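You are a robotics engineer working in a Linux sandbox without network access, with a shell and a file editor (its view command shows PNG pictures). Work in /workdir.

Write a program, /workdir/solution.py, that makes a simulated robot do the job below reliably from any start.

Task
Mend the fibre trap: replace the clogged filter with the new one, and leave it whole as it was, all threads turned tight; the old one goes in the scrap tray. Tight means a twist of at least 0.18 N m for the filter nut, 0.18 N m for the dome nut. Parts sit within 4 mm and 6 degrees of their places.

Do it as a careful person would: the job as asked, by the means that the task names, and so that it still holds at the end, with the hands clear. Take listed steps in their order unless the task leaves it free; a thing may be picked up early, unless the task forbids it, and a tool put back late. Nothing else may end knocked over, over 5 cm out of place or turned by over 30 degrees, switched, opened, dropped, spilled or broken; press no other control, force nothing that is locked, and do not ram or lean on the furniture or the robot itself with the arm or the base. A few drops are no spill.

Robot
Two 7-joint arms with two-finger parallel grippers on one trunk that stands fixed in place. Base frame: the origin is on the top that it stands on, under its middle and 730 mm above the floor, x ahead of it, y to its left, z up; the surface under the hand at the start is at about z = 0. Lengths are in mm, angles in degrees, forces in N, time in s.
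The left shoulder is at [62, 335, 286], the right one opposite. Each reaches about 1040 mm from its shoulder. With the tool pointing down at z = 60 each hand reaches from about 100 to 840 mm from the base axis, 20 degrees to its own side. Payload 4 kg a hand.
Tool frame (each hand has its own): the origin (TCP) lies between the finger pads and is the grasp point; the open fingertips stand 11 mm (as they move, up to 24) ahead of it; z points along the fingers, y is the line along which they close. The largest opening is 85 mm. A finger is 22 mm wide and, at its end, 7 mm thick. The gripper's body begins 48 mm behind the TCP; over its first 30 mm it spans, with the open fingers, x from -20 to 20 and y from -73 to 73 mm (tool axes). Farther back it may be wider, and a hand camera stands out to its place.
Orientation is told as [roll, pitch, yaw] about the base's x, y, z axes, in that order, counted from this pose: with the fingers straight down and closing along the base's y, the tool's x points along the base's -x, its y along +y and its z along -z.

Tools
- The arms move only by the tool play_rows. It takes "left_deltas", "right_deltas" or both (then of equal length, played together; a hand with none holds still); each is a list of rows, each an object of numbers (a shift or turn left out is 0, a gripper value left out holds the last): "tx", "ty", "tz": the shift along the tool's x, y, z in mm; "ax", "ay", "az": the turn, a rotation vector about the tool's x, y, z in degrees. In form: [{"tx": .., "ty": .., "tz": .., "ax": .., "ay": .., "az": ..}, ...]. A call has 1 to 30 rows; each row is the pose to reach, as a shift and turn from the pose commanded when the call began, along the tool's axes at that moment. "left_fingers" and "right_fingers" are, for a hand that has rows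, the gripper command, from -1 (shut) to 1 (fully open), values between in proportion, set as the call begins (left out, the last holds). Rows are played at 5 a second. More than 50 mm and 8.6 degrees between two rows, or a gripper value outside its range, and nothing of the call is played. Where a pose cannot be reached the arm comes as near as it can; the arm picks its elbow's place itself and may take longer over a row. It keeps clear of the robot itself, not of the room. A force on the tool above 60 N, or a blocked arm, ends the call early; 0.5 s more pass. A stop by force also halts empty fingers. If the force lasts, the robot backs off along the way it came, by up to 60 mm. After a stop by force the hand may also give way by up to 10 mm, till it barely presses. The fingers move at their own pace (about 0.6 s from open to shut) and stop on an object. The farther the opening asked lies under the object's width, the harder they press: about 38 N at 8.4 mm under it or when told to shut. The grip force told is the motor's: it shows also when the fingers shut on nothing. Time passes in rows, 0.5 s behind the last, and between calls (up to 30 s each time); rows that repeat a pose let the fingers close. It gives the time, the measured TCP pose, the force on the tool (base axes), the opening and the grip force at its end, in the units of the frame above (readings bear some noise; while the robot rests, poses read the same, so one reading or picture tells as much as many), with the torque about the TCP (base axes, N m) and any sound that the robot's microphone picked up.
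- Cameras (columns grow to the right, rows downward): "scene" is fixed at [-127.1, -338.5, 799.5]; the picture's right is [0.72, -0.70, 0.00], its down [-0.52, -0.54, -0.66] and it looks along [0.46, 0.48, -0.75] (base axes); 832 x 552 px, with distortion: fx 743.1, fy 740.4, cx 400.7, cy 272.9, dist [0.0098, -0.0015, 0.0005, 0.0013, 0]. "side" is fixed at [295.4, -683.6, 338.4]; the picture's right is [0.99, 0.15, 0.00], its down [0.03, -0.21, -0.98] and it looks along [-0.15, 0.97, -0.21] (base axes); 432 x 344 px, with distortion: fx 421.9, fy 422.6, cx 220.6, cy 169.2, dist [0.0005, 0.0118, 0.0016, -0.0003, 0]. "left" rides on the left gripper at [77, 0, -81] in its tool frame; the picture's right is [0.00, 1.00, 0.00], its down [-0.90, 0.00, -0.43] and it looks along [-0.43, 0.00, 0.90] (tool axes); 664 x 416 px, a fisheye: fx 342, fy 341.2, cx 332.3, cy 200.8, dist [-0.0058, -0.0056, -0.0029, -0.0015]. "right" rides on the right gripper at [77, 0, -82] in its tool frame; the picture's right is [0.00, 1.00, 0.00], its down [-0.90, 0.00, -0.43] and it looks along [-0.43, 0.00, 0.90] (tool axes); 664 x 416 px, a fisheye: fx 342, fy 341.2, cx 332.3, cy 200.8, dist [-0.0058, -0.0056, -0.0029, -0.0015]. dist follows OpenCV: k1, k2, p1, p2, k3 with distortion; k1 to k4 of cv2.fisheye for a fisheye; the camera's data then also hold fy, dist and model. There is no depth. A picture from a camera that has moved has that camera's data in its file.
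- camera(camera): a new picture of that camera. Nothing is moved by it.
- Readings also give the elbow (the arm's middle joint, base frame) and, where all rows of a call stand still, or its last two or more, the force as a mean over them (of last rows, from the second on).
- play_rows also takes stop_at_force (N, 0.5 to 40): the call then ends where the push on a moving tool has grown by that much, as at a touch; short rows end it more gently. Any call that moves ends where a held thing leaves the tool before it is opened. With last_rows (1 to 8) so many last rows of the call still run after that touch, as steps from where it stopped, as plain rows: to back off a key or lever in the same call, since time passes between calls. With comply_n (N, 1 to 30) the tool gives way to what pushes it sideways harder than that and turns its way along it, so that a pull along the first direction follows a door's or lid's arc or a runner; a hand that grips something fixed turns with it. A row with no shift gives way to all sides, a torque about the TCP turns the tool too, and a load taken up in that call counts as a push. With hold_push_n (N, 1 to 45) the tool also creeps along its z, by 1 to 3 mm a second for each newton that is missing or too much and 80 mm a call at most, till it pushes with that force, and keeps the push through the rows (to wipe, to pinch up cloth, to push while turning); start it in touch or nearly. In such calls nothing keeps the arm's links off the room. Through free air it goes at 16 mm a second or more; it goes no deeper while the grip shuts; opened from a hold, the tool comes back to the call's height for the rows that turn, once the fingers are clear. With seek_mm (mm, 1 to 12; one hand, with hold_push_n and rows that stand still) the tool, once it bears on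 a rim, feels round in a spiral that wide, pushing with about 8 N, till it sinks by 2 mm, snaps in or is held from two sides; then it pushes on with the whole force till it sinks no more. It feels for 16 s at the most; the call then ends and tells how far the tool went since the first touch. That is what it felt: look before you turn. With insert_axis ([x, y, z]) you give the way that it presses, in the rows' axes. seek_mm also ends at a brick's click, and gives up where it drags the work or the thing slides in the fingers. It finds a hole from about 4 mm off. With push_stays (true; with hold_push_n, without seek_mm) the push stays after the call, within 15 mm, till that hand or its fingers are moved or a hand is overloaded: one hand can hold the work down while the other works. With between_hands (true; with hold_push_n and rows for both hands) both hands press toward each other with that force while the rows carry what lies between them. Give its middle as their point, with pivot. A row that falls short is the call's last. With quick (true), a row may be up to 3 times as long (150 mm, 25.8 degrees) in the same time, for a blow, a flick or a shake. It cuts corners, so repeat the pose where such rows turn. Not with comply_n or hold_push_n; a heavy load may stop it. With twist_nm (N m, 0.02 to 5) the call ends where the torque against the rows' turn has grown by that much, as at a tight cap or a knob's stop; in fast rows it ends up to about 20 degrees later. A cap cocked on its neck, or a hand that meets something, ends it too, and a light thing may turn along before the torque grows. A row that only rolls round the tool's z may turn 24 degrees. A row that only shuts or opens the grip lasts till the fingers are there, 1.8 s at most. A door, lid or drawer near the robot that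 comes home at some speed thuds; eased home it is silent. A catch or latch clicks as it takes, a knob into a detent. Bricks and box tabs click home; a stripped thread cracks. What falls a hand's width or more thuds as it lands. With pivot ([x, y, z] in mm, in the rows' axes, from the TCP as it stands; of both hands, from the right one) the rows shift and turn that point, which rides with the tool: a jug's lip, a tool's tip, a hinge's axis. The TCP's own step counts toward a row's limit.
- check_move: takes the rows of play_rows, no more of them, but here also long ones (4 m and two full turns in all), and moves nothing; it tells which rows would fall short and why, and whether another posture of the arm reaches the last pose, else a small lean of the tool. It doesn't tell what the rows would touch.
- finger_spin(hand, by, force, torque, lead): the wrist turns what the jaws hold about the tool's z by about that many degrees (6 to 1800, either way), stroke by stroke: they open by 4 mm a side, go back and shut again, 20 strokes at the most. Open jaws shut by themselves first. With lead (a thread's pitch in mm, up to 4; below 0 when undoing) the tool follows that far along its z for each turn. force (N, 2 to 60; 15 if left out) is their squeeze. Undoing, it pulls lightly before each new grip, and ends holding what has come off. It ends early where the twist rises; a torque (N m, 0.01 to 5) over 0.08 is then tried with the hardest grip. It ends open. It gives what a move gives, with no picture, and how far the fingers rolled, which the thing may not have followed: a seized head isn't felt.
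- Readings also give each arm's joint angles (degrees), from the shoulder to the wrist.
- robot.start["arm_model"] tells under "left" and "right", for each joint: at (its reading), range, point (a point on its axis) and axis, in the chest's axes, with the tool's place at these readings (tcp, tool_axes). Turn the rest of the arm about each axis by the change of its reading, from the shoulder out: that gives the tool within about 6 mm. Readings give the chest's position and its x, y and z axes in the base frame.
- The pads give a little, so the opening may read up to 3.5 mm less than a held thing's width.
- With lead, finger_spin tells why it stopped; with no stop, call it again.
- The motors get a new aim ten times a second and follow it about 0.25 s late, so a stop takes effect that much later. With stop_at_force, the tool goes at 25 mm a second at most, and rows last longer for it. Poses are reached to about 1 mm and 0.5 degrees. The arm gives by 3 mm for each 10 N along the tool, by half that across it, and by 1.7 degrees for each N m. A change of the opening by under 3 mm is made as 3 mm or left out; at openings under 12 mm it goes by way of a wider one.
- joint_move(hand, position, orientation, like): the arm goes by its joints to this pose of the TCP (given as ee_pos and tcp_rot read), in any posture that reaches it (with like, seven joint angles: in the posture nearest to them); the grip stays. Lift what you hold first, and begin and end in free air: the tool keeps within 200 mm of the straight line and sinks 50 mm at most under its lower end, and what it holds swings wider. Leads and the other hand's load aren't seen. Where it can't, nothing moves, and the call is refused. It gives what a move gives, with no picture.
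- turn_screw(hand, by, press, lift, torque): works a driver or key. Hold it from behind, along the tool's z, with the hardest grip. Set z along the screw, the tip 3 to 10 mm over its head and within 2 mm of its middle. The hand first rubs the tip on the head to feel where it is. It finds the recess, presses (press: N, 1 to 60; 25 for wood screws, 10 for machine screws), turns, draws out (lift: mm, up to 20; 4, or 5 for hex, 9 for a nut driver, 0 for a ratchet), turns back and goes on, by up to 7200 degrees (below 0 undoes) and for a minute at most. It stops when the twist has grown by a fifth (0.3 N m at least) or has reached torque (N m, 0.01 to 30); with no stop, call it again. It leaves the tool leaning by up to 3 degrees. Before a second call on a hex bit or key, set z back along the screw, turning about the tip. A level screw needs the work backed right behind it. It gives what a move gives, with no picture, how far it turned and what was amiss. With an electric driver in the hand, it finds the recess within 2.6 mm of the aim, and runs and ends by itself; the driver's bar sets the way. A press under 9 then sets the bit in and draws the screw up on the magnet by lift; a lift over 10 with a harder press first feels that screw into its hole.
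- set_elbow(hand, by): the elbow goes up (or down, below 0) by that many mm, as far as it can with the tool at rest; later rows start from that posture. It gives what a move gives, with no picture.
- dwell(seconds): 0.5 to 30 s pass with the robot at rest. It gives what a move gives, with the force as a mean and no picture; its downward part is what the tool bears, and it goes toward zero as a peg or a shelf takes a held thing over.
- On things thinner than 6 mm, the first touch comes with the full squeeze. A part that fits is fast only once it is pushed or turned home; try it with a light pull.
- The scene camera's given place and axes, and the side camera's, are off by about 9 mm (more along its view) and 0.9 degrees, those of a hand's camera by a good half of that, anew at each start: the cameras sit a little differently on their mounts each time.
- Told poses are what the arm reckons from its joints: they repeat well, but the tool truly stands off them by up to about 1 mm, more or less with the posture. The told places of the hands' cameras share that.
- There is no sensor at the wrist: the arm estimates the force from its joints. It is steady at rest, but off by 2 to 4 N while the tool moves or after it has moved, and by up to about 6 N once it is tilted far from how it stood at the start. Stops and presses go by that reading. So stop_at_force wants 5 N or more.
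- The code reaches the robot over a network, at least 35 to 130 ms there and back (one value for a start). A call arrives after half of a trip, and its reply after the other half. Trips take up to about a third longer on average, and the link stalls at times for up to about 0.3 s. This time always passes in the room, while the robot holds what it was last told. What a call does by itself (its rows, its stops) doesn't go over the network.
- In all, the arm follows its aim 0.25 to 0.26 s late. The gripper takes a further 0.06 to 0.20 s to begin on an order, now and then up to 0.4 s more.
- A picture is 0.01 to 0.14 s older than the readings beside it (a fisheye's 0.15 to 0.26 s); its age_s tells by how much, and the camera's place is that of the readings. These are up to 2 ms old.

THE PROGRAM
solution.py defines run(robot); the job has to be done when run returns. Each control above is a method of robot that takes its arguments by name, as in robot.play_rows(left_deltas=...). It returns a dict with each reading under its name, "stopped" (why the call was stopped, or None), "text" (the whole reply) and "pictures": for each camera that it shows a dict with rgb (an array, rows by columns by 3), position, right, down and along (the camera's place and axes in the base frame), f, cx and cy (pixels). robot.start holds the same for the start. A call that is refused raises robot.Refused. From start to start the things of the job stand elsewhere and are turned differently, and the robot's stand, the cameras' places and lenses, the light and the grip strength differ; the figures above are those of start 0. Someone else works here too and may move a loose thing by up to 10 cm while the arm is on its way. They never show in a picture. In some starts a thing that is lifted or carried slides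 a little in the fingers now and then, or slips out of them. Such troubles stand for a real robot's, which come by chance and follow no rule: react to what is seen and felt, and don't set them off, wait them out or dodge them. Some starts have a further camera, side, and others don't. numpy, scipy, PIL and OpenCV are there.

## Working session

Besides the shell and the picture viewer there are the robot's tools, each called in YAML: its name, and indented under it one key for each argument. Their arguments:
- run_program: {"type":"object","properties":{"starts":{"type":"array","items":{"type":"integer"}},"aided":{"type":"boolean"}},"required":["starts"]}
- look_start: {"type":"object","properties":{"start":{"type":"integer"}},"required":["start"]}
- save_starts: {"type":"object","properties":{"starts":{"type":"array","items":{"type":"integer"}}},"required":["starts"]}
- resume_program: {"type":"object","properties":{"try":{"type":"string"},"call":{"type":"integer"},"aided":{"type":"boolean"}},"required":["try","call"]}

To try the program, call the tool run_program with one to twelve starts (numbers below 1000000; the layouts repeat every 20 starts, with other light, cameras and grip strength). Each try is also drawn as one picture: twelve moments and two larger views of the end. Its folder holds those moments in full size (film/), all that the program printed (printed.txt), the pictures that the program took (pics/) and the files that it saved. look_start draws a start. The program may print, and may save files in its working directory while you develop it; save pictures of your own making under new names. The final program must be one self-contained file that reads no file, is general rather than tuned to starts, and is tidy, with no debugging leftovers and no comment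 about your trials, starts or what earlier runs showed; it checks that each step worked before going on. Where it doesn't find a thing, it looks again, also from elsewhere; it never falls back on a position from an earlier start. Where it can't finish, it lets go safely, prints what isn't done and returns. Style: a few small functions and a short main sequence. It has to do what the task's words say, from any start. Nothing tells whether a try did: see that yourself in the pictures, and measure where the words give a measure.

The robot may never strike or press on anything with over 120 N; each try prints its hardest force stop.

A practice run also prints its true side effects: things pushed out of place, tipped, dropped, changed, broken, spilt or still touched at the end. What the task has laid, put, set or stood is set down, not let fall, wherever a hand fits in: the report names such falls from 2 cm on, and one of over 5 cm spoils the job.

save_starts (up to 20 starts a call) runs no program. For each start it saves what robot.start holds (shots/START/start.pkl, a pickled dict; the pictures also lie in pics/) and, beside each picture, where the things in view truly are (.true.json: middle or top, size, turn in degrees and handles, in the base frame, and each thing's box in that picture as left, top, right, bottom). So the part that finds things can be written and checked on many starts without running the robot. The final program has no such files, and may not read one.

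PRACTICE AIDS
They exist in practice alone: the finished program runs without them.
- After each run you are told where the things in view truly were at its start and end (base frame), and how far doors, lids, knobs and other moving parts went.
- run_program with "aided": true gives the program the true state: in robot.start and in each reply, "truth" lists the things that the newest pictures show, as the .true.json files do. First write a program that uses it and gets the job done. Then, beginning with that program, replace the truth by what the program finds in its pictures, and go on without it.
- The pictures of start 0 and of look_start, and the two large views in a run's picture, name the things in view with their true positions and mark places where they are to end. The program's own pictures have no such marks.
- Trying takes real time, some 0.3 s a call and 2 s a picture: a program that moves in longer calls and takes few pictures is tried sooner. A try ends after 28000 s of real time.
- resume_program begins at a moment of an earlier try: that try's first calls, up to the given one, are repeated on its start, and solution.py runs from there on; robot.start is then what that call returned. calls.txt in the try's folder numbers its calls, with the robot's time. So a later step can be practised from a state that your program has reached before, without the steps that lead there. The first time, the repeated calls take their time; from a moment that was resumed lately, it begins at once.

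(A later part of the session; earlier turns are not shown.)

View /workdir/dev/m.png

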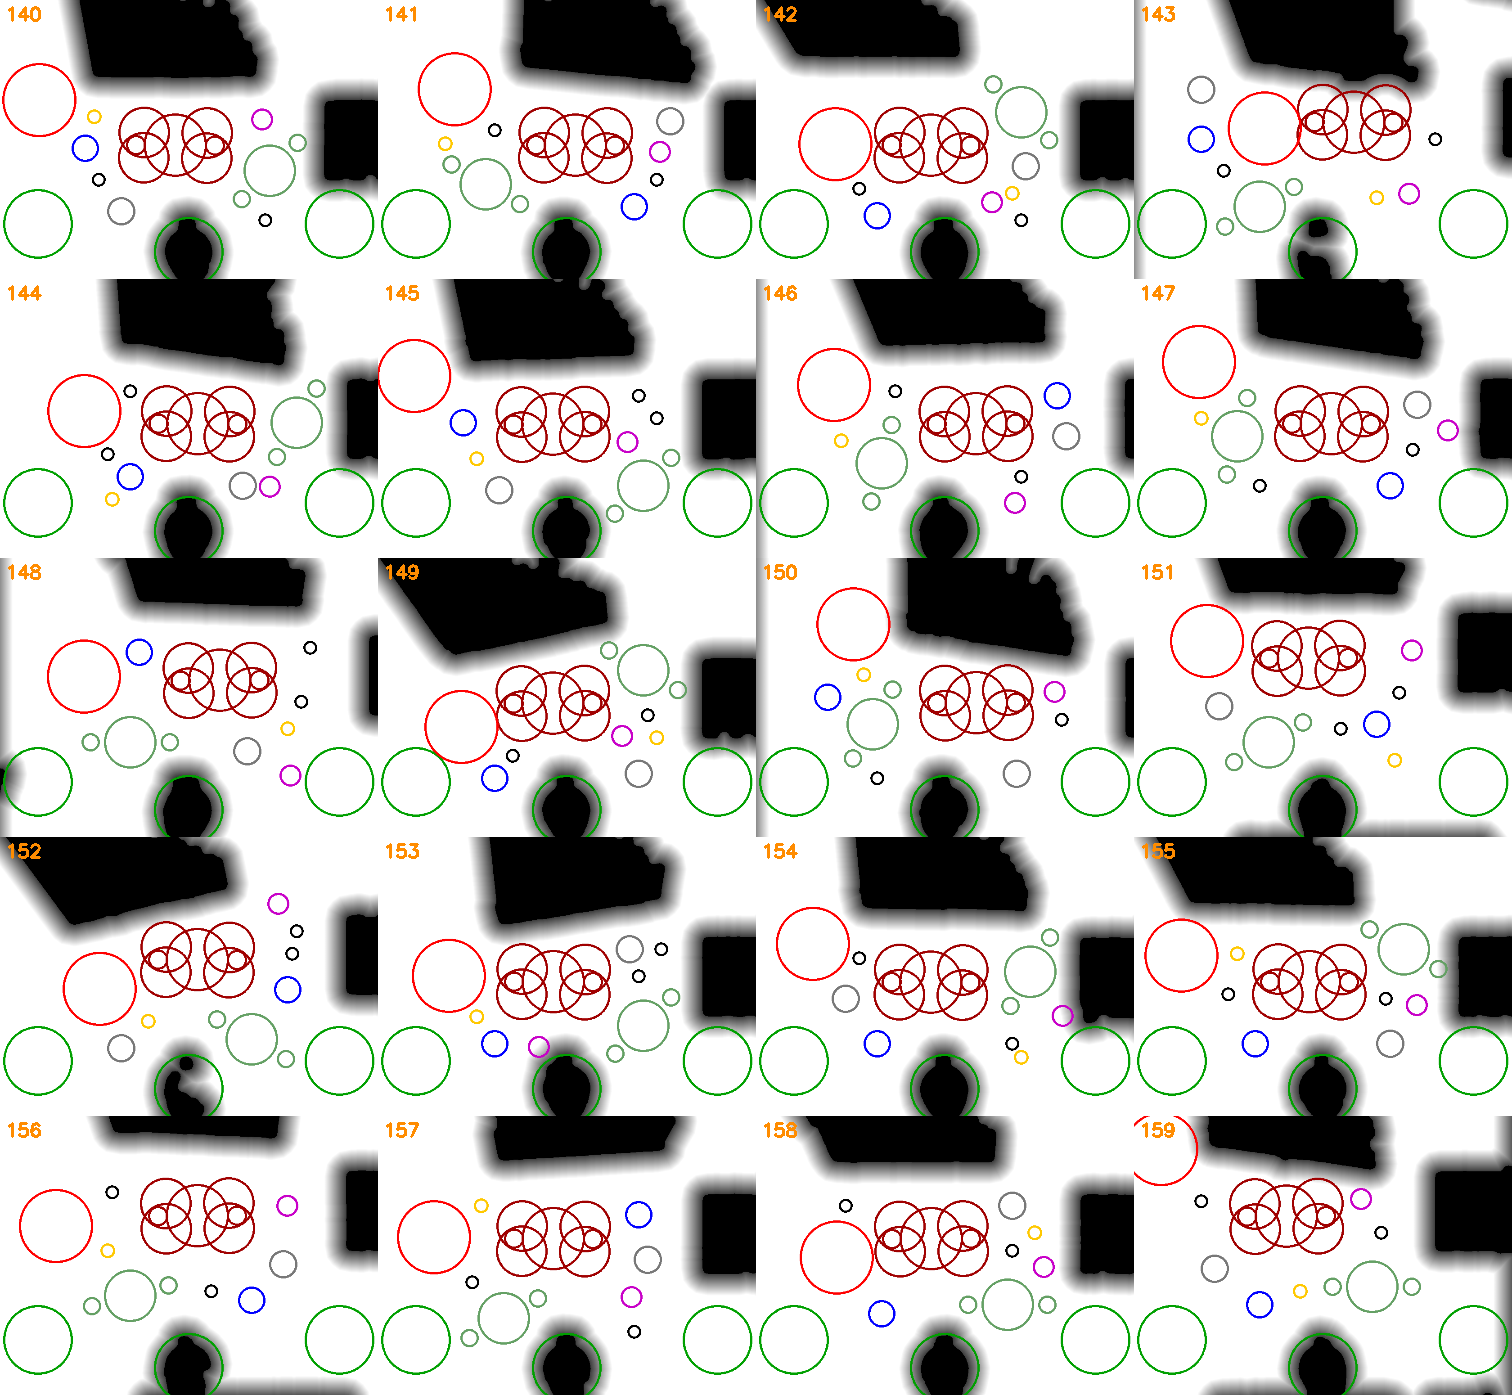

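```bash
cd /workdir && wc -l src/*.py && cat src/c_job.py
```

```text
  326 src/a_see.py
  156 src/b_hand.py
  677 src/c_job.py
 1159 total


# ------------------------------------------------------------------ the bench

TABLE = 520                 # the map of the table reaches this far from the trap
TWIST = 0.32                # N m that the wrist must feel at a nut; its reading is only good to about 0.1
LEANS = (0, -20, 20)        # of a hand that can't get at a thing upright
TIP = 40                    # the lean of a hand that tips a nut over
HIGH = 340.0                # a height of the TCP that clears everything on the table
# Upright cylinders as x, y, radius and the height of their top; for the hand, of their foot over the fingertips.
TRAP_SHAPE = [(0, 0, 68, 161), (STUD, 0, 20, 70), (70, 28, 55, 8), (70, -28, 55, 8)]
HAND_SHAPE = [(0, 50, 27, 44), (80, 28, 28, 84), (0, 0, 65, 124)]


@dataclass(eq=False)
class Part:
    name: str
    kind: Kind
    mark: int = 2           # it belongs on the left stud, the right one or the rod
    loose: bool = False     # it is out of the trap
    place: np.ndarray = None
    yaw: float = 0.0
    top: np.ndarray = None  # the way that its top faces, if it is a nut that has fallen

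    @property
    def shape(self):
        return [(0, 0, self.kind.radius, self.kind.height)] + [(STUD, 0, 18, 6)] * (self.kind is DOME)

    @property
    def yaws(self):
        """The turns at which it may look different."""
        return self.yaw + np.arange(-90, 90, {DOME: 2, TRAY: 10}[self.kind]) if self.kind in (DOME, TRAY) else [0.0]

    def sightings(self, view, near, reach):
        if self.top is not None:
            return postures(view, self.kind, near, reach)
        return sightings(view, self.kind, near, reach, self.yaws, 1 + (reach > 20))

    def note(self, seen):
        self.place, self.yaw, self.top = seen.place, seen.yaw, seen.top


def cylinders(shape, place, yaw):
    """A shape that is alike at both ends, set down at a place: centre, radius and top of each cylinder."""
    return [(place + spin(yaw) @ [x, y, 0] * end, radius, place[2] + top)
            for x, y, radius, top in shape for end in ((1, -1) if x else (1,))]


class Bench:
    """What is known of the table and the things on it, and the hand that is at work there."""

    def __init__(self, robot):
        self.hands = [Hand(robot, "left"), Hand(robot, "right")]
        self.hand = None
        self.centre, self.ears = np.array([260.0, 0.0, 0.0]), 90.0
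        self.open_table = np.zeros(2 * [2 * TABLE + 1])     # the room round each point, the job's things aside
        self.berths = {}            # room on the table that is kept free for the large parts
        self.old_filter = Part("clogged filter", OLD_FILTER)
        self.new_filter = Part("new filter", NEW_FILTER, loose=True)
        self.tray = Part("scrap tray", TRAY, loose=True)
        self.dome, self.lid, self.sleeve = Part("dome", DOME), Part("lid", LID), Part("sleeve", SLEEVE)
        self.covers = [Part("left dome nut", DOME_NUT, 0), Part("right dome nut", DOME_NUT, 1), self.dome,
                       Part("filter nut", FILTER_NUT), self.lid, self.sleeve]

    def others(self, part):
        return [p for p in (self.tray, self.new_filter, self.old_filter, *self.covers)
                if p is not part and p.loose and p.place is not None]

    def room(self, points):
        """How far points lie from anything on the table that is no part of the job."""
        x, y, _ = np.clip(points - self.centre + TABLE, 0, 2 * TABLE).astype(int).T
        return self.open_table[y, x]

    def outside(self, points):
        """How far points lie outside the middle of the table, where a leaning wrist meets no wall."""
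        return apart(points, np.clip(points, [150, -250, 0], [self.centre[0] + 150, 250, 0]))

    def block(self, place):
        self.open_table = np.minimum(self.open_table, apart(self.centre + grid(TABLE), place) - 20)

    def spots(self, tray=None):
        """Where a part might be stood: on the near side of the table, or in the tray."""
        if tray:
            offsets = 3 * grid(8).reshape(-1, 3)
            return at_height(tray.place, 4) + offsets[norm(offsets, axis=1) < 25]
        return np.array(list(product(np.arange(70, self.centre[0] + 75, 10), np.arange(-270, 271, 10), [0.0])))

    def seat(self, hand, part):
        return at_height(hand.marks[part.mark], part.kind.seat)

    def facing(self, hand, part):
        """A hand's yaw for a part in the trap: its camera over a stud and clear of the dome."""
        if part.kind is DOME_NUT:
            return self.ears + 180 * (part.mark == 0)
        middle = hand.middle(self.centre)
        return middle + wrap(self.ears + 90 * (part.kind is DOME) - middle, 180)


def use(bench, hand):
    """Let this hand work, with the other one at rest."""
    if hand is not bench.hand:
        withdraw(bench)
        bench.hand = hand
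        hand.swing(at_height(bench.centre, HIGH), hand.middle(bench.centre))
    return hand


def cross(bench, goal):
    """Go over a place at a height that clears what stands on the way; gives the height for hovering."""
    hand = bench.hand
    height = max(215.0, hand.load.kind.hold + 140 if hand.load else 0)
    z = height if bench.room(np.linspace(hand.aim, goal, 30)).min() > 15 else height + 130
    for point in (at_height(hand.aim, z), at_height(goal, z)):
        if norm(point - hand.aim) > 3:
            hand.move(point)
    return height


def rise(bench):
    """Bring the working hand high over the trap, upright."""
    cross(bench, bench.centre)
    bench.hand.lean = 0.0
    bench.hand.move(at_height(bench.centre, HIGH))


def withdraw(bench):
    if bench.hand:
        rise(bench)
        bench.hand.rest()
        bench.hand = None


def travel(bench, hand, place, yaw, lean=0.0):
    """Go and hover over a place. Far ways lead by the trap, where there is room to turn the hand."""
    use(bench, hand)
    if apart(place, hand.aim) > 130 or abs(wrap(yaw - hand.aim_yaw)) > 10 or lean != hand.lean:
        cross(bench, bench.centre)
        if abs(hand.swivel) > 40 and not hand.load:
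            rise(bench)
            hand.swing(hand.aim, yaw)
        hand.lean = lean
        hand.move(hand.aim, yaw)
    height = cross(bench, place)
    hand.move(at_height(place, height), yaw)


def crowding(bench, part, places, yaw, lean, obstacles):
    """For each place, a figure that grows as the part and the hand on it come near anything else."""
    kind, axes = part.kind, tool_axes(0, lean, yaw)
    shape = [(axes @ [x, y * side, -z] + (kind.hold - FINGERS) * UP, radius) for side in (-1, 1)
             for x, y, radius, z in HAND_SHAPE + [(0, kind.width / 2 + 14, 14, 0)]]
    shape += [(centre, radius) for centre, radius, _ in cylinders(part.shape, 0 * UP, yaw + 90)]
    gaps = []
    for foot, radius in shape:
        gaps.append(bench.room(places + foot) - radius)
        lowest = foot[2] - 15 - radius * abs(axes[2, 0])
        gaps += [apart(places + foot, centre) - radius - size for centre, size, top in obstacles if top > lowest]
    return np.exp(-np.array(gaps) / 12).sum(0)


def stances(bench, part, hands, places, yaws=range(0, 360, 15), leans=(0,), ignore=None):
    """Ways to hold a part at one of some places, as hand, place, yaw and lean; those with the most room first."""
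    obstacles = cylinders(TRAP_SHAPE, bench.centre, bench.ears)
    obstacles += [(axis, 75, math.inf) for axis in (0 * UP, *(hand.shoulder for hand in bench.hands))]
    obstacles += [c for p in bench.others(part) if p is not ignore for c in cylinders(p.shape, p.place, p.yaw)]
    obstacles += [(centre, radius, 0 if part.kind.thread else top)
                  for p, berth in bench.berths.items() if p is not part for centre, radius, top in berth]
    aside, outside, options = apart(places, places.mean(0)), bench.outside(places), []
    for hand, yaw, lean in product(hands, yaws, leans):
        way, longest = hand.reach(places + 215 * UP, tool_axes(0, lean, yaw))
        margin = np.minimum(norm(way, axis=1) - NEAREST, longest - norm(way, axis=1))
        wrist = np.maximum(abs(wrap(yaw - hand.middle(places))),
                           abs(hand.wound(places, yaw) - hand.middle(bench.centre)))
        cost = (crowding(bench, part, places, yaw, lean, obstacles) + np.exp(-margin / 25) + 0.05 * (wrist / 90) ** 2
                + 0.3 * (aside / (aside.max() + 1)) ** 2 + 0.1 * (hand is not bench.hand) + abs(lean) / 10)
        if abs(lean) == TIP:
            cost += np.where(wrist > 60, math.inf, outside / 30)
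        cost[(margin < 0) | (wrist > 140) | (bench.outside(way + hand.shoulder) > outside + 1)] = math.inf
        if cost.min() < math.inf:
            options.append((cost.min(), hand, places[cost.argmin()], yaw, lean))
    require(options, f"the {part.name} is out of reach")
    return [option[1:] for option in sorted(options, key=lambda option: option[0])]


def go_to_best(bench, part, options):
    """Hover in the first stance from which the arm can go down to the part's height; gives that stance."""
    for hand, place, yaw, lean in options:
        if use(bench, hand).reaches(at_height(bench.centre, 215), place + part.kind.hold * UP, yaw, lean):
            travel(bench, hand, place, yaw, lean)
            return hand, place, yaw
    raise Trouble(f"the {part.name} is out of reach")


# ------------------------------------------------------------------ finding

def tour(bench):
    """Pictures of the table from above, from one place after another."""
    if bench.hand:
        rise(bench)
    for y, turn in product((0, -170, 170), (-90, 90)):
        point = at_height(bench.centre + [-30, y, 0], HIGH + 40)
        hand = use(bench, bench.hands[y > 0])
        hand.move(at_height(hand.aim, point[2]))
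        hand.move(point, hand.middle(point) + turn)
        yield hand.look()


def locate(bench, part, views, reach, least=0.5):
    """Take a part's place from the best of its sightings near the last known one; False if there is none."""
    near = bench.centre if part.place is None else part.place
    taken = [p for p in bench.others(part) if TRAY not in (p.kind, part.kind)]
    found = [seen for view in views for seen in part.sightings(view, near, reach)
             if seen.quality > least and apart(seen.place, bench.centre) > 68
             and all(apart(seen.place, p.place) > 0.7 * (p.kind.radius + part.kind.radius) for p in taken)]
    if found:
        part.note(max(found, key=lambda seen: seen.quality))
    return bool(found)


def search(bench, part):
    """Look for a part all over the table."""
    part.place = at_height(bench.centre if part.place is None else part.place, 0)
    require(any(locate(bench, part, [view], 400, 0.6) for view in tour(bench)), f"the {part.name} is not to be seen")


def watch(bench, hand):
    """Look whether the loose things still stand where they did; True if one has been moved."""
    view, moved = hand.look(), False
    for part in bench.others(hand.load):
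        before = part.place
        if apart(before, hand.pos) < 300 and sight(view, part.kind, before, 8, [part.yaw]).quality < 0.35:
            locate(bench, part, [view], 115, 0.65)
            moved |= apart(part.place, before) > 10
    return moved


def look_round(bench, hand, marks):
    """Pictures of the trap from all sides, which also put the hand's camera right."""
    use(bench, hand)
    middle, views = hand.middle(bench.centre), []
    for z, turn, side in zip(4 * [320] + 4 * [220], (-120, -40, 40, 120, 120, 40, -40, -120), 4 * (-65, 65)):
        hand.move(at_height(bench.centre + side * along(middle + 90), z), middle + turn)
        views.append(hand.look())
    hand.mount, marks = calibrate(views, marks)
    hand.marks = np.array([*marks[:2], marks[:2].mean(0)])
    return views


def survey(bench):
    """Find the trap, the tray, the new filter and the free room on the table."""
    if not bench.hand:
        for hand in bench.hands:
            hand.rest()
    marks = next((m for m in (find_marks(view, bench.centre) for view in tour(bench)) if m is not None), None)
    require(marks is not None, "the trap is not to be seen")
    bench.centre = at_height(marks[2], 0)
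    views = [view for hand in bench.hands for view in look_round(bench, hand, marks)]
    left, right, rod = np.mean([hand.marks for hand in bench.hands], axis=0)
    bench.centre, bench.ears = at_height(rod, 0), bearing(left - right)
    for part in (bench.tray, bench.new_filter):
        if not locate(bench, part, views[:4] + views[8:12], 400, 0.6):
            search(bench, part)
    bare = np.any([bare_table(view, bench.centre, TABLE) for view in views], axis=0)
    known = [c for p in bench.others(None) for c in cylinders(p.shape, p.place, p.yaw)]
    for centre, radius, _ in known + cylinders(TRAP_SHAPE, bench.centre, bench.ears):
        bare |= apart(bench.centre + grid(TABLE), centre) < radius + 25
    bench.open_table = distances(distances(~bare) < 12) - 12
    for part in (bench.dome, bench.sleeve, bench.lid):
        _, place, yaw, _ = stances(bench, part, bench.hands, bench.spots())[0]
        bench.berths[part] = cylinders(part.shape, place, yaw + 90)


def approach(bench, part, hands, leans=LEANS):
    """Hover over a loose thing that has just been seen there; gives the hand."""
    for _ in range(4):
        before = part.place
        places = bench.spots(part) if part is bench.tray else before[None]
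        yaws = (part.yaw - 90, part.yaw + 90) if part.kind is DOME else range(0, 360, 15)
        hand, _, _ = go_to_best(bench, part, stances(bench, part, hands, places, yaws, leans))
        if watch(bench, hand):
            continue
        views = [hand.look()]
        if not (locate(bench, part, views, 115) or locate(bench, part, views, 8, 0.35)):
            search(bench, part)
        elif apart(part.place, before) < 15:
            return hand
    raise Trouble(f"the {part.name} does not stay where it is")


def confirm(hand, part, place, tolerance):
    """See that a part stands at a place, and note where exactly."""
    seen = next(part.sightings(hand.look(), place, 8))
    require(seen.quality > 0.35 and apart(seen.place, place) < tolerance, f"the {part.name} is not where it should be")
    part.note(seen)


def carries(hand):
    """Whether the part is still in the fingers. Notes how it hangs there now; a tall one may have slid far."""
    kind, view = hand.load.kind, hand.look()
    if not hand.holds(kind):
        return False
    if kind is SLEEVE:
        oval = [1, hand.gap / kind.width, 1, 1, 1, 1, 1]
        kind = replace(kind, outline=np.vstack([kind.outline, HEM.outline]) * oval)
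    yaws = hand.yaw + hand.skew + (np.arange(-12, 13, 2) if kind is DOME else np.zeros(1))
    drops = range(-24, 29, 4) if kind.height > 50 else [0]
    seen = max((sight(view, kind, hand.held - drop * UP, 14, yaws) for drop in drops), key=lambda s: s.quality)
    if seen.quality < 0.35:
        return hand.force > 2
    place, yaw, _ = fit(view, kind, seen.place, seen.yaw, 3.0 if kind.height > 50 else 0.01)
    if abs(place[2] - hand.held[2]) < 4 and kind in (OLD_FILTER, NEW_FILTER):
        place = sight(view, kind, hand.held, 8).place
    hand.hang, hand.skew = (place - hand.pos) @ hand.axes, (yaw - hand.yaw) * (kind is DOME)
    return True


def check_load(hand):
    require(carries(hand), "it slipped out of the fingers")


# ------------------------------------------------------------------ handling

def lower(hand, z, step=5.0, force=10.0):
    """Bring the held part, or else the fingers, slowly to a height; False if it touches something before."""
    return hand.feel(hand.aim + (z - hand.held[2]) * UP, step, force)


def straddle(hand, part):
    """From above, bring the open fingers down round a part. A nut on its thread needs no look."""
    kind = part.kind
    hand.move(hand.aim + at_height(part.place - hand.held, 0), gap=kind.width + 14)
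    require(lower(hand, part.place[2] + kind.height + FINGERS + 8), "something is in the hand's way")
    if part.loose or not kind.thread:
        confirm(hand, part, part.place, 7)
    yaw = hand.aim_yaw + wrap(part.yaw + 90 - hand.aim_yaw, 180) * (kind is DOME)
    hand.settle(part.place, yaw)
    require(lower(hand, part.place[2] + kind.hold, 3), "something is in the fingers' way")
    hand.settle(part.place, yaw)


def grasp(hand, part):
    """Shut the fingers on a part. A soft one is gripped anew, wider or narrower, till it is held yet still round."""
    kind, ask = part.kind, part.kind.squeeze
    hand.grip(ask)
    for _ in range(6):
        held = hand.force > 0.35
        if held and hand.gap > min(ask, kind.squeeze) - 0.6:
            break
        ask += 0.3 * (kind.squeeze - hand.gap) if held else -0.5
        hand.grip(kind.width + 4)
        hand.grip(ask)
    require(hand.holds(kind), f"the fingers have missed the {part.name}")
    hand.hang, hand.skew = (part.place - hand.pos) @ hand.axes, (part.yaw - hand.yaw) * (kind is DOME)
    hand.load = part


def lift(hand, part):
    """Raise the grasped part, a soft one slowly. If it slides in the fingers, put it back and take a new grip."""
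    z = part.place[2]
    for tries in range(4):
        goal = z + 25 if part.loose else max(part.kind.entry, z) + 10
        require(lower(hand, goal, 1 if part.kind.squeeze else 4, 15), f"the {part.name} sticks")
        check_load(hand)
        if hand.held[2] > goal - 3.5 or tries == 3:
            break
        lower(hand, z - 3, 1.5, 7)
        if hand.held[2] < z + 5:
            let_go(hand, z)
            straddle(hand, part)
            grasp(hand, part)
    part.loose = True


def let_go(hand, z):
    """Leave the held part standing at a height, and raise the fingers just clear of it."""
    part = hand.load
    part.place, part.yaw, hand.load = at_height(hand.held, z), hand.yaw + hand.skew, None
    hand.grip(part.kind.width + 14)
    hand.move(hand.aim + max(z + part.kind.height + FINGERS + 12 - hand.held[2], 5) * UP, step=10)


def go_to_spot(bench, hand, lean, tray=None):
    """Hover with the held part over a free spot of the table or the tray; gives the spot and the hand's yaw."""
    for _ in range(3):
        options = stances(bench, hand.load, [hand], bench.spots(tray), leans=[lean], ignore=tray)
        _, place, yaw = go_to_best(bench, hand.load, options)
        if not watch(bench, hand):
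            break
    return place, yaw


def require_down(bench, hand, place, slack):
    """The held part must have come down to its place; if it hasn't, that spot is shunned from now on."""
    if hand.held[2] > place[2] + slack:
        bench.block(place)
        raise Trouble("something is in the way")


def set_down(bench, hand, tray=None):
    """Stand the held part on a free spot of the table, or in the tray."""
    part = hand.load
    place, yaw = go_to_spot(bench, hand, hand.lean, tray)
    check_load(hand)
    hand.settle(place, yaw)
    lower(hand, place[2] + 20)
    lower(hand, place[2] - (0 if part.kind is SLEEVE else 3), 1.5, 7)
    if hand.held[2] > place[2] + 8:
        check_load(hand)
    require_down(bench, hand, place, 10)
    let_go(hand, place[2])
    confirm(hand, part, part.place, 8)


def lay_down(bench, hand, lean):
    """Take the held part, whichever way up it is, to a free spot, and let go where it touches the table."""
    place, yaw = go_to_spot(bench, hand, lean)
    hand.settle(place, yaw)
    lower(hand, 35)
    lower(hand, -12, 1.5, 7)
    require_down(bench, hand, place, 25)
    let_go(hand, 0)


def turn_over(bench, nut):
    """Give a fallen nut a quarter turn: from its top onto its rim, or from there onto its foot."""
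    yaws, leans = (range(0, 360, 15), (TIP, -TIP)) if nut.top[2] else (bearing(nut.top) + [0, 180], [0])
    hand, place, yaw = go_to_best(bench, nut, stances(bench, nut, bench.hands, nut.place[None], yaws, leans))
    hand.move(hand.aim, gap=nut.kind.width + 14)
    for z in (50, 33, 25.5 if hand.lean else 28):
        hand.settle(place - hand.lean / 6 * along(yaw), yaw)        # the pads' lower corners near its middle
        require(lower(hand, z, 3) or hand.held[2] < 28, "something is in the fingers' way")
    grasp(hand, nut)
    lay_down(bench, hand, -hand.lean or -TIP * np.sign(nut.top @ along(yaw)))


def set_upright(bench, nut):
    """Take a close look at a nut that has fallen, and turn it till it stands on its foot."""
    for _ in range(6):
        hand = approach(bench, nut, bench.hands)
        hand.move(hand.aim + at_height(nut.place - hand.held, 0), gap=nut.kind.width + 14)
        lower(hand, 60)
        confirm(hand, nut, nut.place, 7)
        if nut.top[2] > 0:
            nut.top = None
            return
        turn_over(bench, nut)
    raise Trouble(f"the {nut.name} does not stand upright")


def line_up(hand, place):
    """Bring the held part exactly over a place in the trap, the dome with its ears over the studs."""
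    check_load(hand)
    require(abs(hand.hang[0]) < 3 or not hand.load.loose, "it has slid in the fingers")
    hand.settle(place, bearing(hand.marks[0] - hand.marks[1]) - hand.skew if hand.load.kind is DOME else hand.aim_yaw)


def insert(bench, hand):
    """Lower the held part onto its seat in the trap; a nut goes as far as its thread."""
    part, kind = hand.load, hand.load.kind
    seat = bench.seat(hand, part) + kind.thread * UP
    home = seat[2] + (4 if kind.thread else 7)
    line_up(hand, seat)
    for aside in (0 * UP, 0 * UP, *(0.8 * along(angle) for angle in (0, 180, 90, 270))):
        lower(hand, kind.entry + 6)
        line_up(hand, seat + aside)
        lower(hand, seat[2] - 3, 1.5, 7)
        if hand.held[2] > home and kind not in (DOME, SLEEVE):
            hand.seek()
            lower(hand, seat[2] - 3, 1.5, 7)
        if hand.held[2] < home:
            let_go(hand, seat[2])
            confirm(hand, part, seat, 3.5)
            part.loose = False
            return
    raise Trouble(f"the {part.name} does not go on")


def wrench_hand(bench, part):
    """The hand whose wrist has the most play at a part in the trap."""
    return min(bench.hands, key=lambda hand: abs(wrap(bench.facing(hand, part) - hand.middle(bench.centre))))


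def stroke_angle(nut):
    """How far a nut can be turned in one go with the hand clear of the dome."""
    return 60.0 if nut.kind is DOME_NUT else 120.0


def unscrew(hand, nut):
    """Turn the nut between the fingers, stroke by stroke, till a light pull raises it."""
    kind, angle = nut.kind, stroke_angle(nut)
    middle = hand.aim_yaw
    for turns in np.arange(angle, 360 * (kind.thread / PITCH + 3), angle) / 360:
        point = nut.place + (kind.hold + min(turns * PITCH, kind.thread)) * UP
        hand.move(point, middle - angle / 2, gap=kind.width + 14)
        hand.move(point, middle + angle / 2, gap=0)
        require(hand.holds(kind), f"the fingers have missed the {nut.name}")
        if turns > 1 and turns * 360 % 120 < 1:
            z = hand.pos[2]
            hand.move(point + 4 * UP, step=2)
            if hand.pos[2] - z > 2.3:
                hand.move(hand.aim, middle)
                nut.place = at_height(hand.pos, hand.pos[2] - kind.hold)
                return
    raise Trouble(f"the {nut.name} does not come off")


def draw_tight(hand, nut, angle, idle):
    """Turn a nut on in short steps with the hardest grip; True once the torque has risen well over its idle reading."""
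    point, yaw, twists = hand.aim, hand.aim_yaw, [0.0]
    hand.grip(0)
    for turn in np.arange(6, angle + 1, 6):
        hand.move(point, yaw - turn)
        twists.append(hand.twist - idle)
        if sum(twists[-2:]) / 2 > TWIST:
            return True
    return False


def tighten(bench, nut):
    """Run a nut down with a grip that slips before the thread can suffer, then draw it tight."""
    hand, kind, angle = wrench_hand(bench, nut), nut.kind, stroke_angle(nut)
    nut.place, first = bench.seat(hand, nut), bench.facing(hand, nut) + angle / 2
    travel(bench, hand, nut.place, first)
    straddle(hand, nut)
    point, strokes, idle = hand.aim, round(360 * kind.thread / PITCH / angle) + 1, []
    for count in range(strokes + 8):
        hand.move(point, first, gap=kind.width + 14)
        idle.append(hand.twist)
        if count < strokes:
            hand.move(point, first - angle, gap=kind.width - 4)
            require(hand.holds(kind), f"the fingers have missed the {nut.name}")
        elif draw_tight(hand, nut, angle, np.mean(idle)):
            hand.move(point + 25 * UP, gap=kind.width + 14, step=10)
            return confirm(hand, nut, nut.place, 2)
    raise Trouble(f"the {nut.name} does not get tight")


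# ------------------------------------------------------------------ the job

def sleeve_stays(hand, height, tolerance):
    """Raise the lid by so much, and see whether the sleeve is still on its seat."""
    require(lower(hand, LID.seat + height, 3, 15), "the lid sticks")
    seat = at_height(hand.marks[2], SLEEVE.seat)
    seen = sight(hand.look(), HEM, seat, 4, [hand.yaw])
    return seen.quality > 0.5 and apart(seen.place, seat) < tolerance


def free_lid(hand):
    """The sleeve may cling to the lid: rock the lid on the rod's tip till it comes away alone."""
    for angle in (9, 13, 17, 17, 20, 20):
        if sleeve_stays(hand, 20, 2):
            break
        hand.rock(angle)
    require(sleeve_stays(hand, 37, 3.5), "the sleeve clings to the lid")


def take_out(bench, hand, part, lean=0):
    """Grip a part in the trap and raise it off its seat."""
    part.place, part.yaw = bench.seat(hand, part), bench.ears
    travel(bench, hand, part.place, bench.facing(hand, part), lean)
    straddle(hand, part)
    if part.kind.thread:
        unscrew(hand, part)
    grasp(hand, part)
    if part.kind is LID:
        free_lid(hand)
    lift(hand, part)


def fetch(bench, part, hands, leans):
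    """Pick up a loose part; gives the hand."""
    hand = approach(bench, part, hands, leans)
    straddle(hand, part)
    grasp(hand, part)
    lift(hand, part)
    return hand


def remove(bench, part):
    """Take a part off the trap and stand it aside."""
    bench.berths.pop(part, None)
    if not part.loose:
        hands = [wrench_hand(bench, part)] if part.kind is DOME_NUT else bench.hands
        hand = stances(bench, part, hands, bench.spots())[0][0]
        take_out(bench, hand, part)
        set_down(bench, hand)


def scrap(bench, part):
    """Take the clogged filter out and stand it in the tray."""
    approach(bench, bench.tray, bench.hands)
    spots = bench.spots(bench.tray)
    hand, _, _, lean = stances(bench, part, bench.hands, spots, leans=LEANS[:2], ignore=bench.tray)[0]
    if part.loose:
        fetch(bench, part, [hand], [lean])
    else:
        take_out(bench, hand, part, lean)
    set_down(bench, hand, bench.tray)


def refit(bench, part):
    """Put a part on the trap, and tighten it if it is a nut. One that is hard to get at first goes to a free spot."""
    if part.top is not None:
        set_upright(bench, part)
    if part.loose:
        hand = fetch(bench, part, bench.hands, LEANS)
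        if hand.lean:
            set_down(bench, hand)
            hand = fetch(bench, part, bench.hands, [0])
        yaw = bench.ears - hand.skew if part.kind is DOME else bench.facing(hand, part)
        travel(bench, hand, bench.seat(hand, part), yaw)
        insert(bench, hand)
    if part.kind.thread:
        tighten(bench, part)


def find_lost(bench, hand, part):
    """Look for a part that has left the fingers: on its seat, under the hand, and then everywhere."""
    view, seat = hand.look(), bench.seat(hand, part) + part.kind.thread * UP
    part.loose = sight(view, part.kind, seat, 3, part.yaws).quality < 0.45
    part.place, part.top = at_height(hand.held, 0), UP if part.loose and part.kind.thread else None
    if part.loose and not locate(bench, part, [view], 115, 0.55):
        search(bench, part)


def recover(bench):
    """After a mishap, put down what the hand still holds, raise the hand, and find what it has lost."""
    hand = bench.hand
    if not hand:
        return
    part = hand.load
    if part:
        clear = part.loose and lower(hand, max(hand.held[2], 125), 4, 15)
        if not (clear and part.kind.thread) and carries(hand):
            return set_down(bench, hand) if clear else insert(bench, hand)
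        if clear and hand.gap > 2 and hand.force > 2:
            lay_down(bench, hand, hand.lean)
        hand.load = None
    hand.grip(min((part.kind.width if part else hand.gap) + 14, 80))
    hand.move(at_height(hand.aim, max(hand.aim[2], 215)), step=15)
    if part:
        find_lost(bench, hand, part)


def leave(bench):
    """Let down whatever the hand still holds till it rests, and withdraw."""
    hand = bench.hand
    if hand and hand.load:
        lower(hand, -25, 2, 7)
        let_go(hand, hand.held[2])
    withdraw(bench)


def attempt(bench, step, *part):
    """Do a step, with fresh tries after a mishap; False if it can't be done."""
    for tries in range(8):
        try:
            if tries:
                recover(bench)
            step(bench, *part)
            return True
        except (Trouble, bench.hands[0].robot.Refused) as trouble:
            print(f"{step.__name__}: {trouble}")
    return False


def run(robot):
    bench = Bench(robot)
    steps = [(survey,), *((remove, part) for part in bench.covers), (scrap, bench.old_filter),
             *((refit, part) for part in (bench.new_filter, *reversed(bench.covers)))]
    while steps and attempt(bench, *steps[0]):
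        steps.pop(0)
    if steps:
        attempt(bench, recover)
    attempt(bench, leave)
    left = [f"{step[0].__name__} the {step[1].name}" for step in steps if step[1:]]
    print("Not done: " + ", ".join(left) if left else "The trap is mended.")
```

```bash
cd /workdir && cat src/a_see.py
```

```text
"""Replace the filter of the fibre trap. Lengths are in mm, angles in degrees, in the base frame."""
import math
from dataclasses import dataclass, replace
from itertools import combinations, product

import cv2
import numpy as np
from numpy.linalg import norm
from scipy.optimize import least_squares
from scipy.spatial.transform import Rotation

UP = np.array([0.0, 0.0, 1.0])


class Trouble(Exception):
    """A step has not worked."""


def require(condition, complaint):
    if not condition:
        raise Trouble(complaint)


def along(angle):
    return np.array([math.cos(math.radians(angle)), math.sin(math.radians(angle)), 0.0])


def bearing(vector):
    return np.degrees(np.arctan2(vector[..., 1], vector[..., 0]))


def apart(a, b):
    return norm((a - b)[..., :2], axis=-1)


def wrap(angle, period=360):
    return (angle + period / 2) % period - period / 2


def spin(angle):
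    return Rotation.from_euler("z", angle, degrees=True).as_matrix()


def at_height(point, z):
    return np.array([point[0], point[1], z], float)


# ------------------------------------------------------------------ the parts

def circle(radius, z, x=0.0, foot=False):
    """Edge points as rows of x, y, z, normal and a flag for edges seen only from their own side."""
    normals = [along(a) for a in np.linspace(0, 360, int(24 + 3 * radius), endpoint=False)]
    return np.array([[*(radius * n + [x, 0, z]), *n, foot] for n in normals])


def both_ends(edges):
    return np.vstack([edges, np.multiply(edges, [-1, -1, 1, -1, -1, 1, 1])])


def dome_outline():
    ear = [[x, 12 * s, z, 0, s, 0, z == 0] for x in range(60, 100, 2) for s in (-1, 1) for z in (0, 6)]
    ear += [[101, y, 6, 1, 0, 0, False] for y in range(-10, 11, 2)]
    return np.vstack([both_ends([*ear, *circle(3.9, 6, STUD)]), circle(17, 111), circle(56, 0, foot=True)])


def tray_outline():
    return both_ends([[x, 55, 30, 0, 1, 0, False] for x in range(-50, 51, 2)]
                     + [[65, y, 30, 1, 0, 0, False] for y in range(-40, 41, 2)])


PAINTS = {
    "black": lambda r, g, b: (g < 0.55) & (r < 1.3 * g + 0.03) & (b < 1.5 * g + 0.03),
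    "yellow": lambda r, g, b: (b < 0.55 * g) & (r < 1.6 * g),
    "blue": lambda r, g, b: b > 1.7 * r,
    "red": lambda r, g, b: (r > 1.35 * g) & (g < 1.3 * b + 0.03) & (r > 0.15),
    "pale": lambda r, g, b: (g > 0.3) & (abs(r - g) < 0.15 * g) & (abs(b - g) < 0.2 * g),
    "grey": lambda r, g, b: (g < 1.1) & (abs(r - g) < 0.2 * g + 0.02) & (abs(b - g) < 0.2 * g + 0.02),
    "dull": lambda r, g, b: (g < 0.8) & (r < 1.5 * g) & (b < 1.3 * g),
}


@dataclass(frozen=True, eq=False)
class Kind:
    """What a part is like. A part's place is the middle of its underside."""
    outline: np.ndarray     # its edges
    paint: tuple            # colour of the top face, and the two radii between which it shows
    radius: float
    height: float
    seat: float = 0.0       # height of its place in the whole trap
    entry: float = 0.0      # height of its place where it meets what guides it there
    hold: float = 0.0       # height of the grasp point over its place
    width: float = 0.0      # between the pads
    squeeze: float = 0.0    # opening asked to hold it
    thread: float = 0.0     # length of thread that a nut runs down


STUD = 88.0                 # from the rod to each stud
PITCH = 1.0
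FILTER_OUTLINE = np.vstack([circle(22, 68), circle(12, 68)])
DOME_NUT = Kind(np.vstack([circle(12.1, 14), circle(3.35, 14), circle(12.6, 0, foot=True)]), ("black", 5, 10),
                radius=13, height=14, seat=56, entry=70, hold=28, width=25, thread=6)
FILTER_NUT = Kind(np.vstack([circle(13.1, 14), circle(3.35, 14), circle(13.6, 0, foot=True)]), ("yellow", 5, 11),
                  radius=14, height=14, seat=98, entry=112, hold=28, width=27, thread=6)
LID = Kind(np.vstack([circle(29, 3), circle(12, 13), circle(3.5, 13)]), ("grey", 5, 10),
           radius=29, height=13, seat=85, entry=112, hold=29.5, width=24)
SLEEVE = Kind(np.vstack([circle(28.5, 69), circle(7.5, 69)]), ("blue", 10, 25),
              radius=28.5, height=69, seat=16, entry=82, hold=56, width=57, squeeze=55.6)
OLD_FILTER = Kind(FILTER_OUTLINE, ("dull", 14, 20), radius=22, height=68, seat=14, entry=30, hold=61, width=44)
NEW_FILTER = replace(OLD_FILTER, paint=("pale", 14, 20))
DOME = Kind(dome_outline(), (), radius=56, height=111, seat=50, entry=70, hold=108, width=34)
NECK = Kind(circle(17, 111), (), radius=17, height=111, seat=50)
HEM = Kind(np.array([e for e in circle(28.5, 0) if e[0] < -18]), (), radius=28.5, height=0)     # the sleeve's foot
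TRAY = Kind(tray_outline(), ("red", 25, 45), radius=80, height=30)
MARKS = (DOME_NUT, DOME_NUT, NECK)      # what shows where the trap's two studs and its rod stand


# ------------------------------------------------------------------ seeing

class View:
    """A hand camera's picture, in colours relative to the table's, and where it was taken."""

    def __init__(self, picture, mount):
        self.lens = picture
        u, _, vt = np.linalg.svd(np.array([picture[k] for k in ("right", "down", "along")], float))
        self.told_eye, self.told_axes = np.array(picture["position"], float), u @ vt
        self.correct(mount)
        rgb = cv2.GaussianBlur(picture["rgb"].astype(np.float32), (0, 0), 0.7)
        colours = rgb[::4, ::4].reshape(-1, 3)
        light = colours.sum(1)
        self.image = rgb / np.median(colours[light >= np.percentile(light, 60)], axis=0)

    def correct(self, mount):
        """Allow for the camera's shift and turn on its mount."""
        self.eye = self.told_eye + mount[:3] @ self.told_axes
        self.axes = Rotation.from_rotvec(mount[3:], degrees=True).as_matrix() @ self.told_axes

    def ray(self, point):
        return self.axes @ (point - self.eye)

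    def sample(self, points):
        """The colours seen at a grid of points; black outside the picture."""
        x, y, z = np.moveaxis((points - self.eye) @ self.axes.T, -1, 0)
        off = np.hypot(x, y) + 1e-9
        angle = np.arctan2(off, z)
        scale = angle * np.polyval([*self.lens["dist"][3::-1], 1], np.minimum(angle, 1.3) ** 2) / off
        u = self.lens["f"] * x * scale + self.lens["cx"]
        v = self.lens["fy"] * y * scale + self.lens["cy"]
        return cv2.remap(self.image, u.astype(np.float32), v.astype(np.float32), cv2.INTER_CUBIC).clip(0)

    def plan(self, centre, half):
        """The level plane round a point as seen from straight above, at a pixel to the mm."""
        return self.sample(centre + grid(half))


@dataclass
class Sighting:
    place: np.ndarray
    yaw: float
    quality: float          # share of the outline that lies on edges, times the share of right colour
    top: np.ndarray = None  # the way that the top of a fallen nut faces


def grid(half):
    x, y = np.meshgrid(*2 * [np.arange(-half, half + 1.0)])
    return np.dstack([x, y, 0 * x])


def slopes(plan):
    light = np.log(plan + 0.15)
    return [cv2.Sobel(light, cv2.CV_32F, *order, scale=1 / 8) for order in ((1, 0), (0, 1))]


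def painted(plan, paint):
    return PAINTS[paint](*np.moveaxis(plan, -1, 0))


def turned(outline, yaw):
    return outline[:, :3] @ spin(yaw).T, outline[:, 3:6] @ spin(yaw).T


def match(view, kind, place, reach, yaws=(0.0,)):
    """For each yaw, a map round a place of how well the edges and the colour there agree with such a part."""
    size = int(apart(kind.outline[:, :3], UP).max() + 2)
    half = reach + size
    score = np.zeros((len(yaws), 2 * half + 1, 2 * half + 1), np.float32)
    for z in np.unique(kind.outline[:, 2]):
        gx, gy = slopes(view.plan(place + z * UP, half))
        energy = (gx * gx + gy * gy).sum(2) + 0.03 ** 2
        edges = (gx * gx - gy * gy).sum(2) / energy, (2 * gx * gy).sum(2) / energy
        for layer, yaw in zip(score, yaws):
            points, normals = turned(kind.outline[kind.outline[:, 2] == z], yaw)
            (x, y, _), (nx, ny, _) = (points + size).round().astype(int).T, normals.T
            for seen, wanted in zip(edges, (nx * nx - ny * ny, 2 * nx * ny)):
                kernel = np.zeros((2 * size + 1, 2 * size + 1))
                np.add.at(kernel, (y, x), wanted / len(kind.outline))
                layer += cv2.filter2D(seen, -1, kernel)
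    if kind.paint:
        paint, inner, outer = kind.paint
        ring = abs(norm(grid(outer), axis=2) - (inner + outer) / 2) <= (outer - inner) / 2
        face = painted(view.plan(place + kind.height * UP, half), paint)
        score *= cv2.filter2D(face.astype(np.float32), -1, ring / ring.sum())
    return score[:, size:-size, size:-size]


def fit(view, kind, place, yaw=0.0, z_slack=0.01):
    """Lay the part's outline on the edges near it: its place, its yaw and the share of edges met."""
    place, z = np.array(place, float), place[2]
    steps = np.arange(-16, 17) / 4
    for span in (2.5, 2.0, 1.5, 1.2, 1.2):
        points, normals = turned(kind.outline, yaw)
        sight = place + points - view.eye
        outward = (normals * sight).sum(1)
        seen = (kind.outline[:, 6] == 0) | (outward < 0)
        pixel = norm(sight, axis=1, keepdims=True) / view.lens["f"]
        profile = view.sample((place + points)[:, None] + (pixel * steps)[..., None] * normals[:, None])
        edge = 4 * norm(np.gradient(profile, axis=1), axis=2)
        crest = (edge[:, 1:-1] >= edge[:, :-2]) & (edge[:, 1:-1] > edge[:, 2:])
        k = 1 + (crest * edge[:, 1:-1] * np.exp(-0.5 * (steps[1:-1] / span) ** 2)).argmax(1)
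        a, b, c = (edge[np.arange(len(k)), k + d] for d in (-1, 0, 1))
        found = steps[k] + np.clip((a - c) / np.minimum(a - 2 * b + c, -1e-9), -1, 1) / 8
        trust = seen * b ** 2 / (b ** 2 + (0.08 * (profile.mean((1, 2)) + 0.15)) ** 2)
        effect = np.c_[normals[:, :2], -outward / sight[:, 2],
                       np.radians(np.cross(points, normals)[:, 2])] / pixel
        prior, shift = np.array([1e-3, 1e-3, z_slack ** -2, 1e-3]), np.zeros(4)
        for _ in range(6):
            miss = found - effect @ shift
            weighted = effect.T * trust / (1 + (miss / (0.4 * span)) ** 2) ** 2
            shift = np.linalg.solve(weighted @ effect + np.diag(prior),
                                    weighted @ found + prior * [0, 0, z - place[2], 0])
        place, yaw = place + shift[:3], yaw + shift[3]
    return place, yaw, float((trust * (abs(miss) < 1)).sum() / seen.sum())


def sightings(view, kind, place, reach, yaws=(0.0,), count=1):
    """The likeliest such parts within reach of a place and at its height."""
    maps, places = match(view, kind, place, reach, yaws), place + grid(reach)
    score = np.where(apart(places, place) <= reach, maps.max(0), -1)
    for _ in range(count):
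        k = np.unravel_index(score.argmax(), score.shape)
        spot, yaw, share = fit(view, kind, places[k], yaws[maps[:, k[0], k[1]].argmax()])
        yield Sighting(spot, yaw, math.sqrt(share * max(score[k], 0)))
        score[apart(places, places[k]) < 20] = -1


def sight(view, kind, place, reach, yaws=(0.0,)):
    return next(sightings(view, kind, place, reach, yaws))


def figure(view, kind, place, top):
    """A nut with its top facing some way, as the flat figure on the table that a view would show of it."""
    turn, eye = Rotation.align_vectors([top], [UP])[0], view.eye - place
    middle = (kind.height if top[2] else kind.width) / 2 * UP
    knob, collar = (kind.width / 2 - 0.3, (-3, 7), 255), (7, (-7, 0), 255)
    hole = (3.35, [7 * np.sign(top @ (eye - middle))], 0)
    mask = np.zeros((201, 201), np.uint8)
    for radius, ends, shade in (knob, collar, hole):
        rays = middle + turn.apply(np.vstack([circle(radius, z)[:, :3] for z in ends])) - eye
        flat = (eye - rays * eye[2] / rays[:, 2:])[:, :2]
        cv2.fillConvexPoly(mask, cv2.convexHull((2 * flat + 100).round().astype(np.int32)), shade)
    edge = cv2.Canny(mask, 100, 200) > 0
    normals = np.transpose([slope[edge] for slope in slopes(cv2.GaussianBlur(mask / np.float32(255), (0, 0), 1.5))])
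    normals /= norm(normals, axis=1, keepdims=True)
    return replace(kind, outline=np.c_[grid(100)[edge] / 2, normals, 0 * normals], paint=())


def postures(view, kind, near, reach):
    """Sightings of a nut that may lie any way up. The best of many figures fits anything a little, so it rates less."""
    rough = [seen.place for seen in sightings(view, kind, near, reach, count=4) if seen.quality > 0.2]
    for place in rough if reach > 20 else [near]:
        options = [replace(sight(view, figure(view, kind, place, top), place, 9), top=top)
                   for top in (UP, -UP, *map(along, range(0, 360, 10)))]
        best = max(options, key=lambda seen: seen.quality)
        yield replace(best, quality=best.quality - 0.1)


def find_marks(view, near):
    """Two black nuts at the studs' distance with the dome's neck between them, the left one first."""
    best, marks = 0.3, None
    for a, b in combinations(sightings(view, DOME_NUT, at_height(near, DOME_NUT.seat), 300, count=8), 2):
        if abs(apart(a.place, b.place) - 2 * STUD) < 10:
            neck = sight(view, NECK, at_height((a.place + b.place) / 2, NECK.seat), 10)
            quality = min(a.quality, b.quality, neck.quality)
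            if quality > best:
                best, marks = quality, np.array([*sorted((a.place, b.place), key=lambda p: -p[1]), neck.place])
    return marks


def calibrate(views, marks):
    """The camera's error on its mount and the marks' places, from pictures of them taken all round."""
    tops = np.outer([kind.height for kind in MARKS], UP)

    def misfit(guess):
        spots = np.c_[guess[6:].reshape(-1, 2), marks[:, 2]] + tops
        for view in views:
            view.correct(guess[:6])
        return np.concatenate([guess[:3] * 0.06, guess[3:6] * 0.5, [apart(*spots[:2]) - 2 * STUD]]
                              + [view.ray(spots[k]) - ray * norm(spots[k] - view.eye) for view, k, ray in rays])

    guess = np.r_[np.zeros(6), marks[:, :2].ravel()]
    for reach in (18, 6, 3):
        rays = []
        for view, k in product(views, range(3)):
            seen = sight(view, MARKS[k], marks[k], reach)
            if seen.quality > 0.4:
                ray = view.ray(seen.place + tops[k])
                rays.append((view, k, ray / norm(ray)))
        guess = least_squares(misfit, guess, loss="cauchy", f_scale=0.5).x
        misses = norm(misfit(guess)[7:].reshape(-1, 3), axis=1)
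        marks = np.c_[guess[6:].reshape(-1, 2), marks[:, 2]]
    require((misses < 1).sum() >= 1.5 * len(views), "the pictures of the trap do not agree")
    return guess[:6], marks


def bare_table(view, centre, half):
    """A mask round a point on the table of the wide areas that are seen to be bare."""
    plan = view.plan(centre, half)
    gx, gy = slopes(cv2.GaussianBlur(plan, (0, 0), 1.0))
    room = distances((np.hypot(gx, gy).mean(2) < 0.025) & painted(plan, "pale"))
    areas = cv2.connectedComponents((room > 12).astype(np.uint8))[1]
    return distances(~np.isin(areas, areas[room > 55]), edge=True) <= 12


def distances(mask, edge=False):
    """How far each point of a mask lies inside it."""
    padded = np.pad(mask, 1, constant_values=edge).astype(np.uint8)
    return cv2.distanceTransform(padded, cv2.DIST_L2, 5)[1:-1, 1:-1]
```

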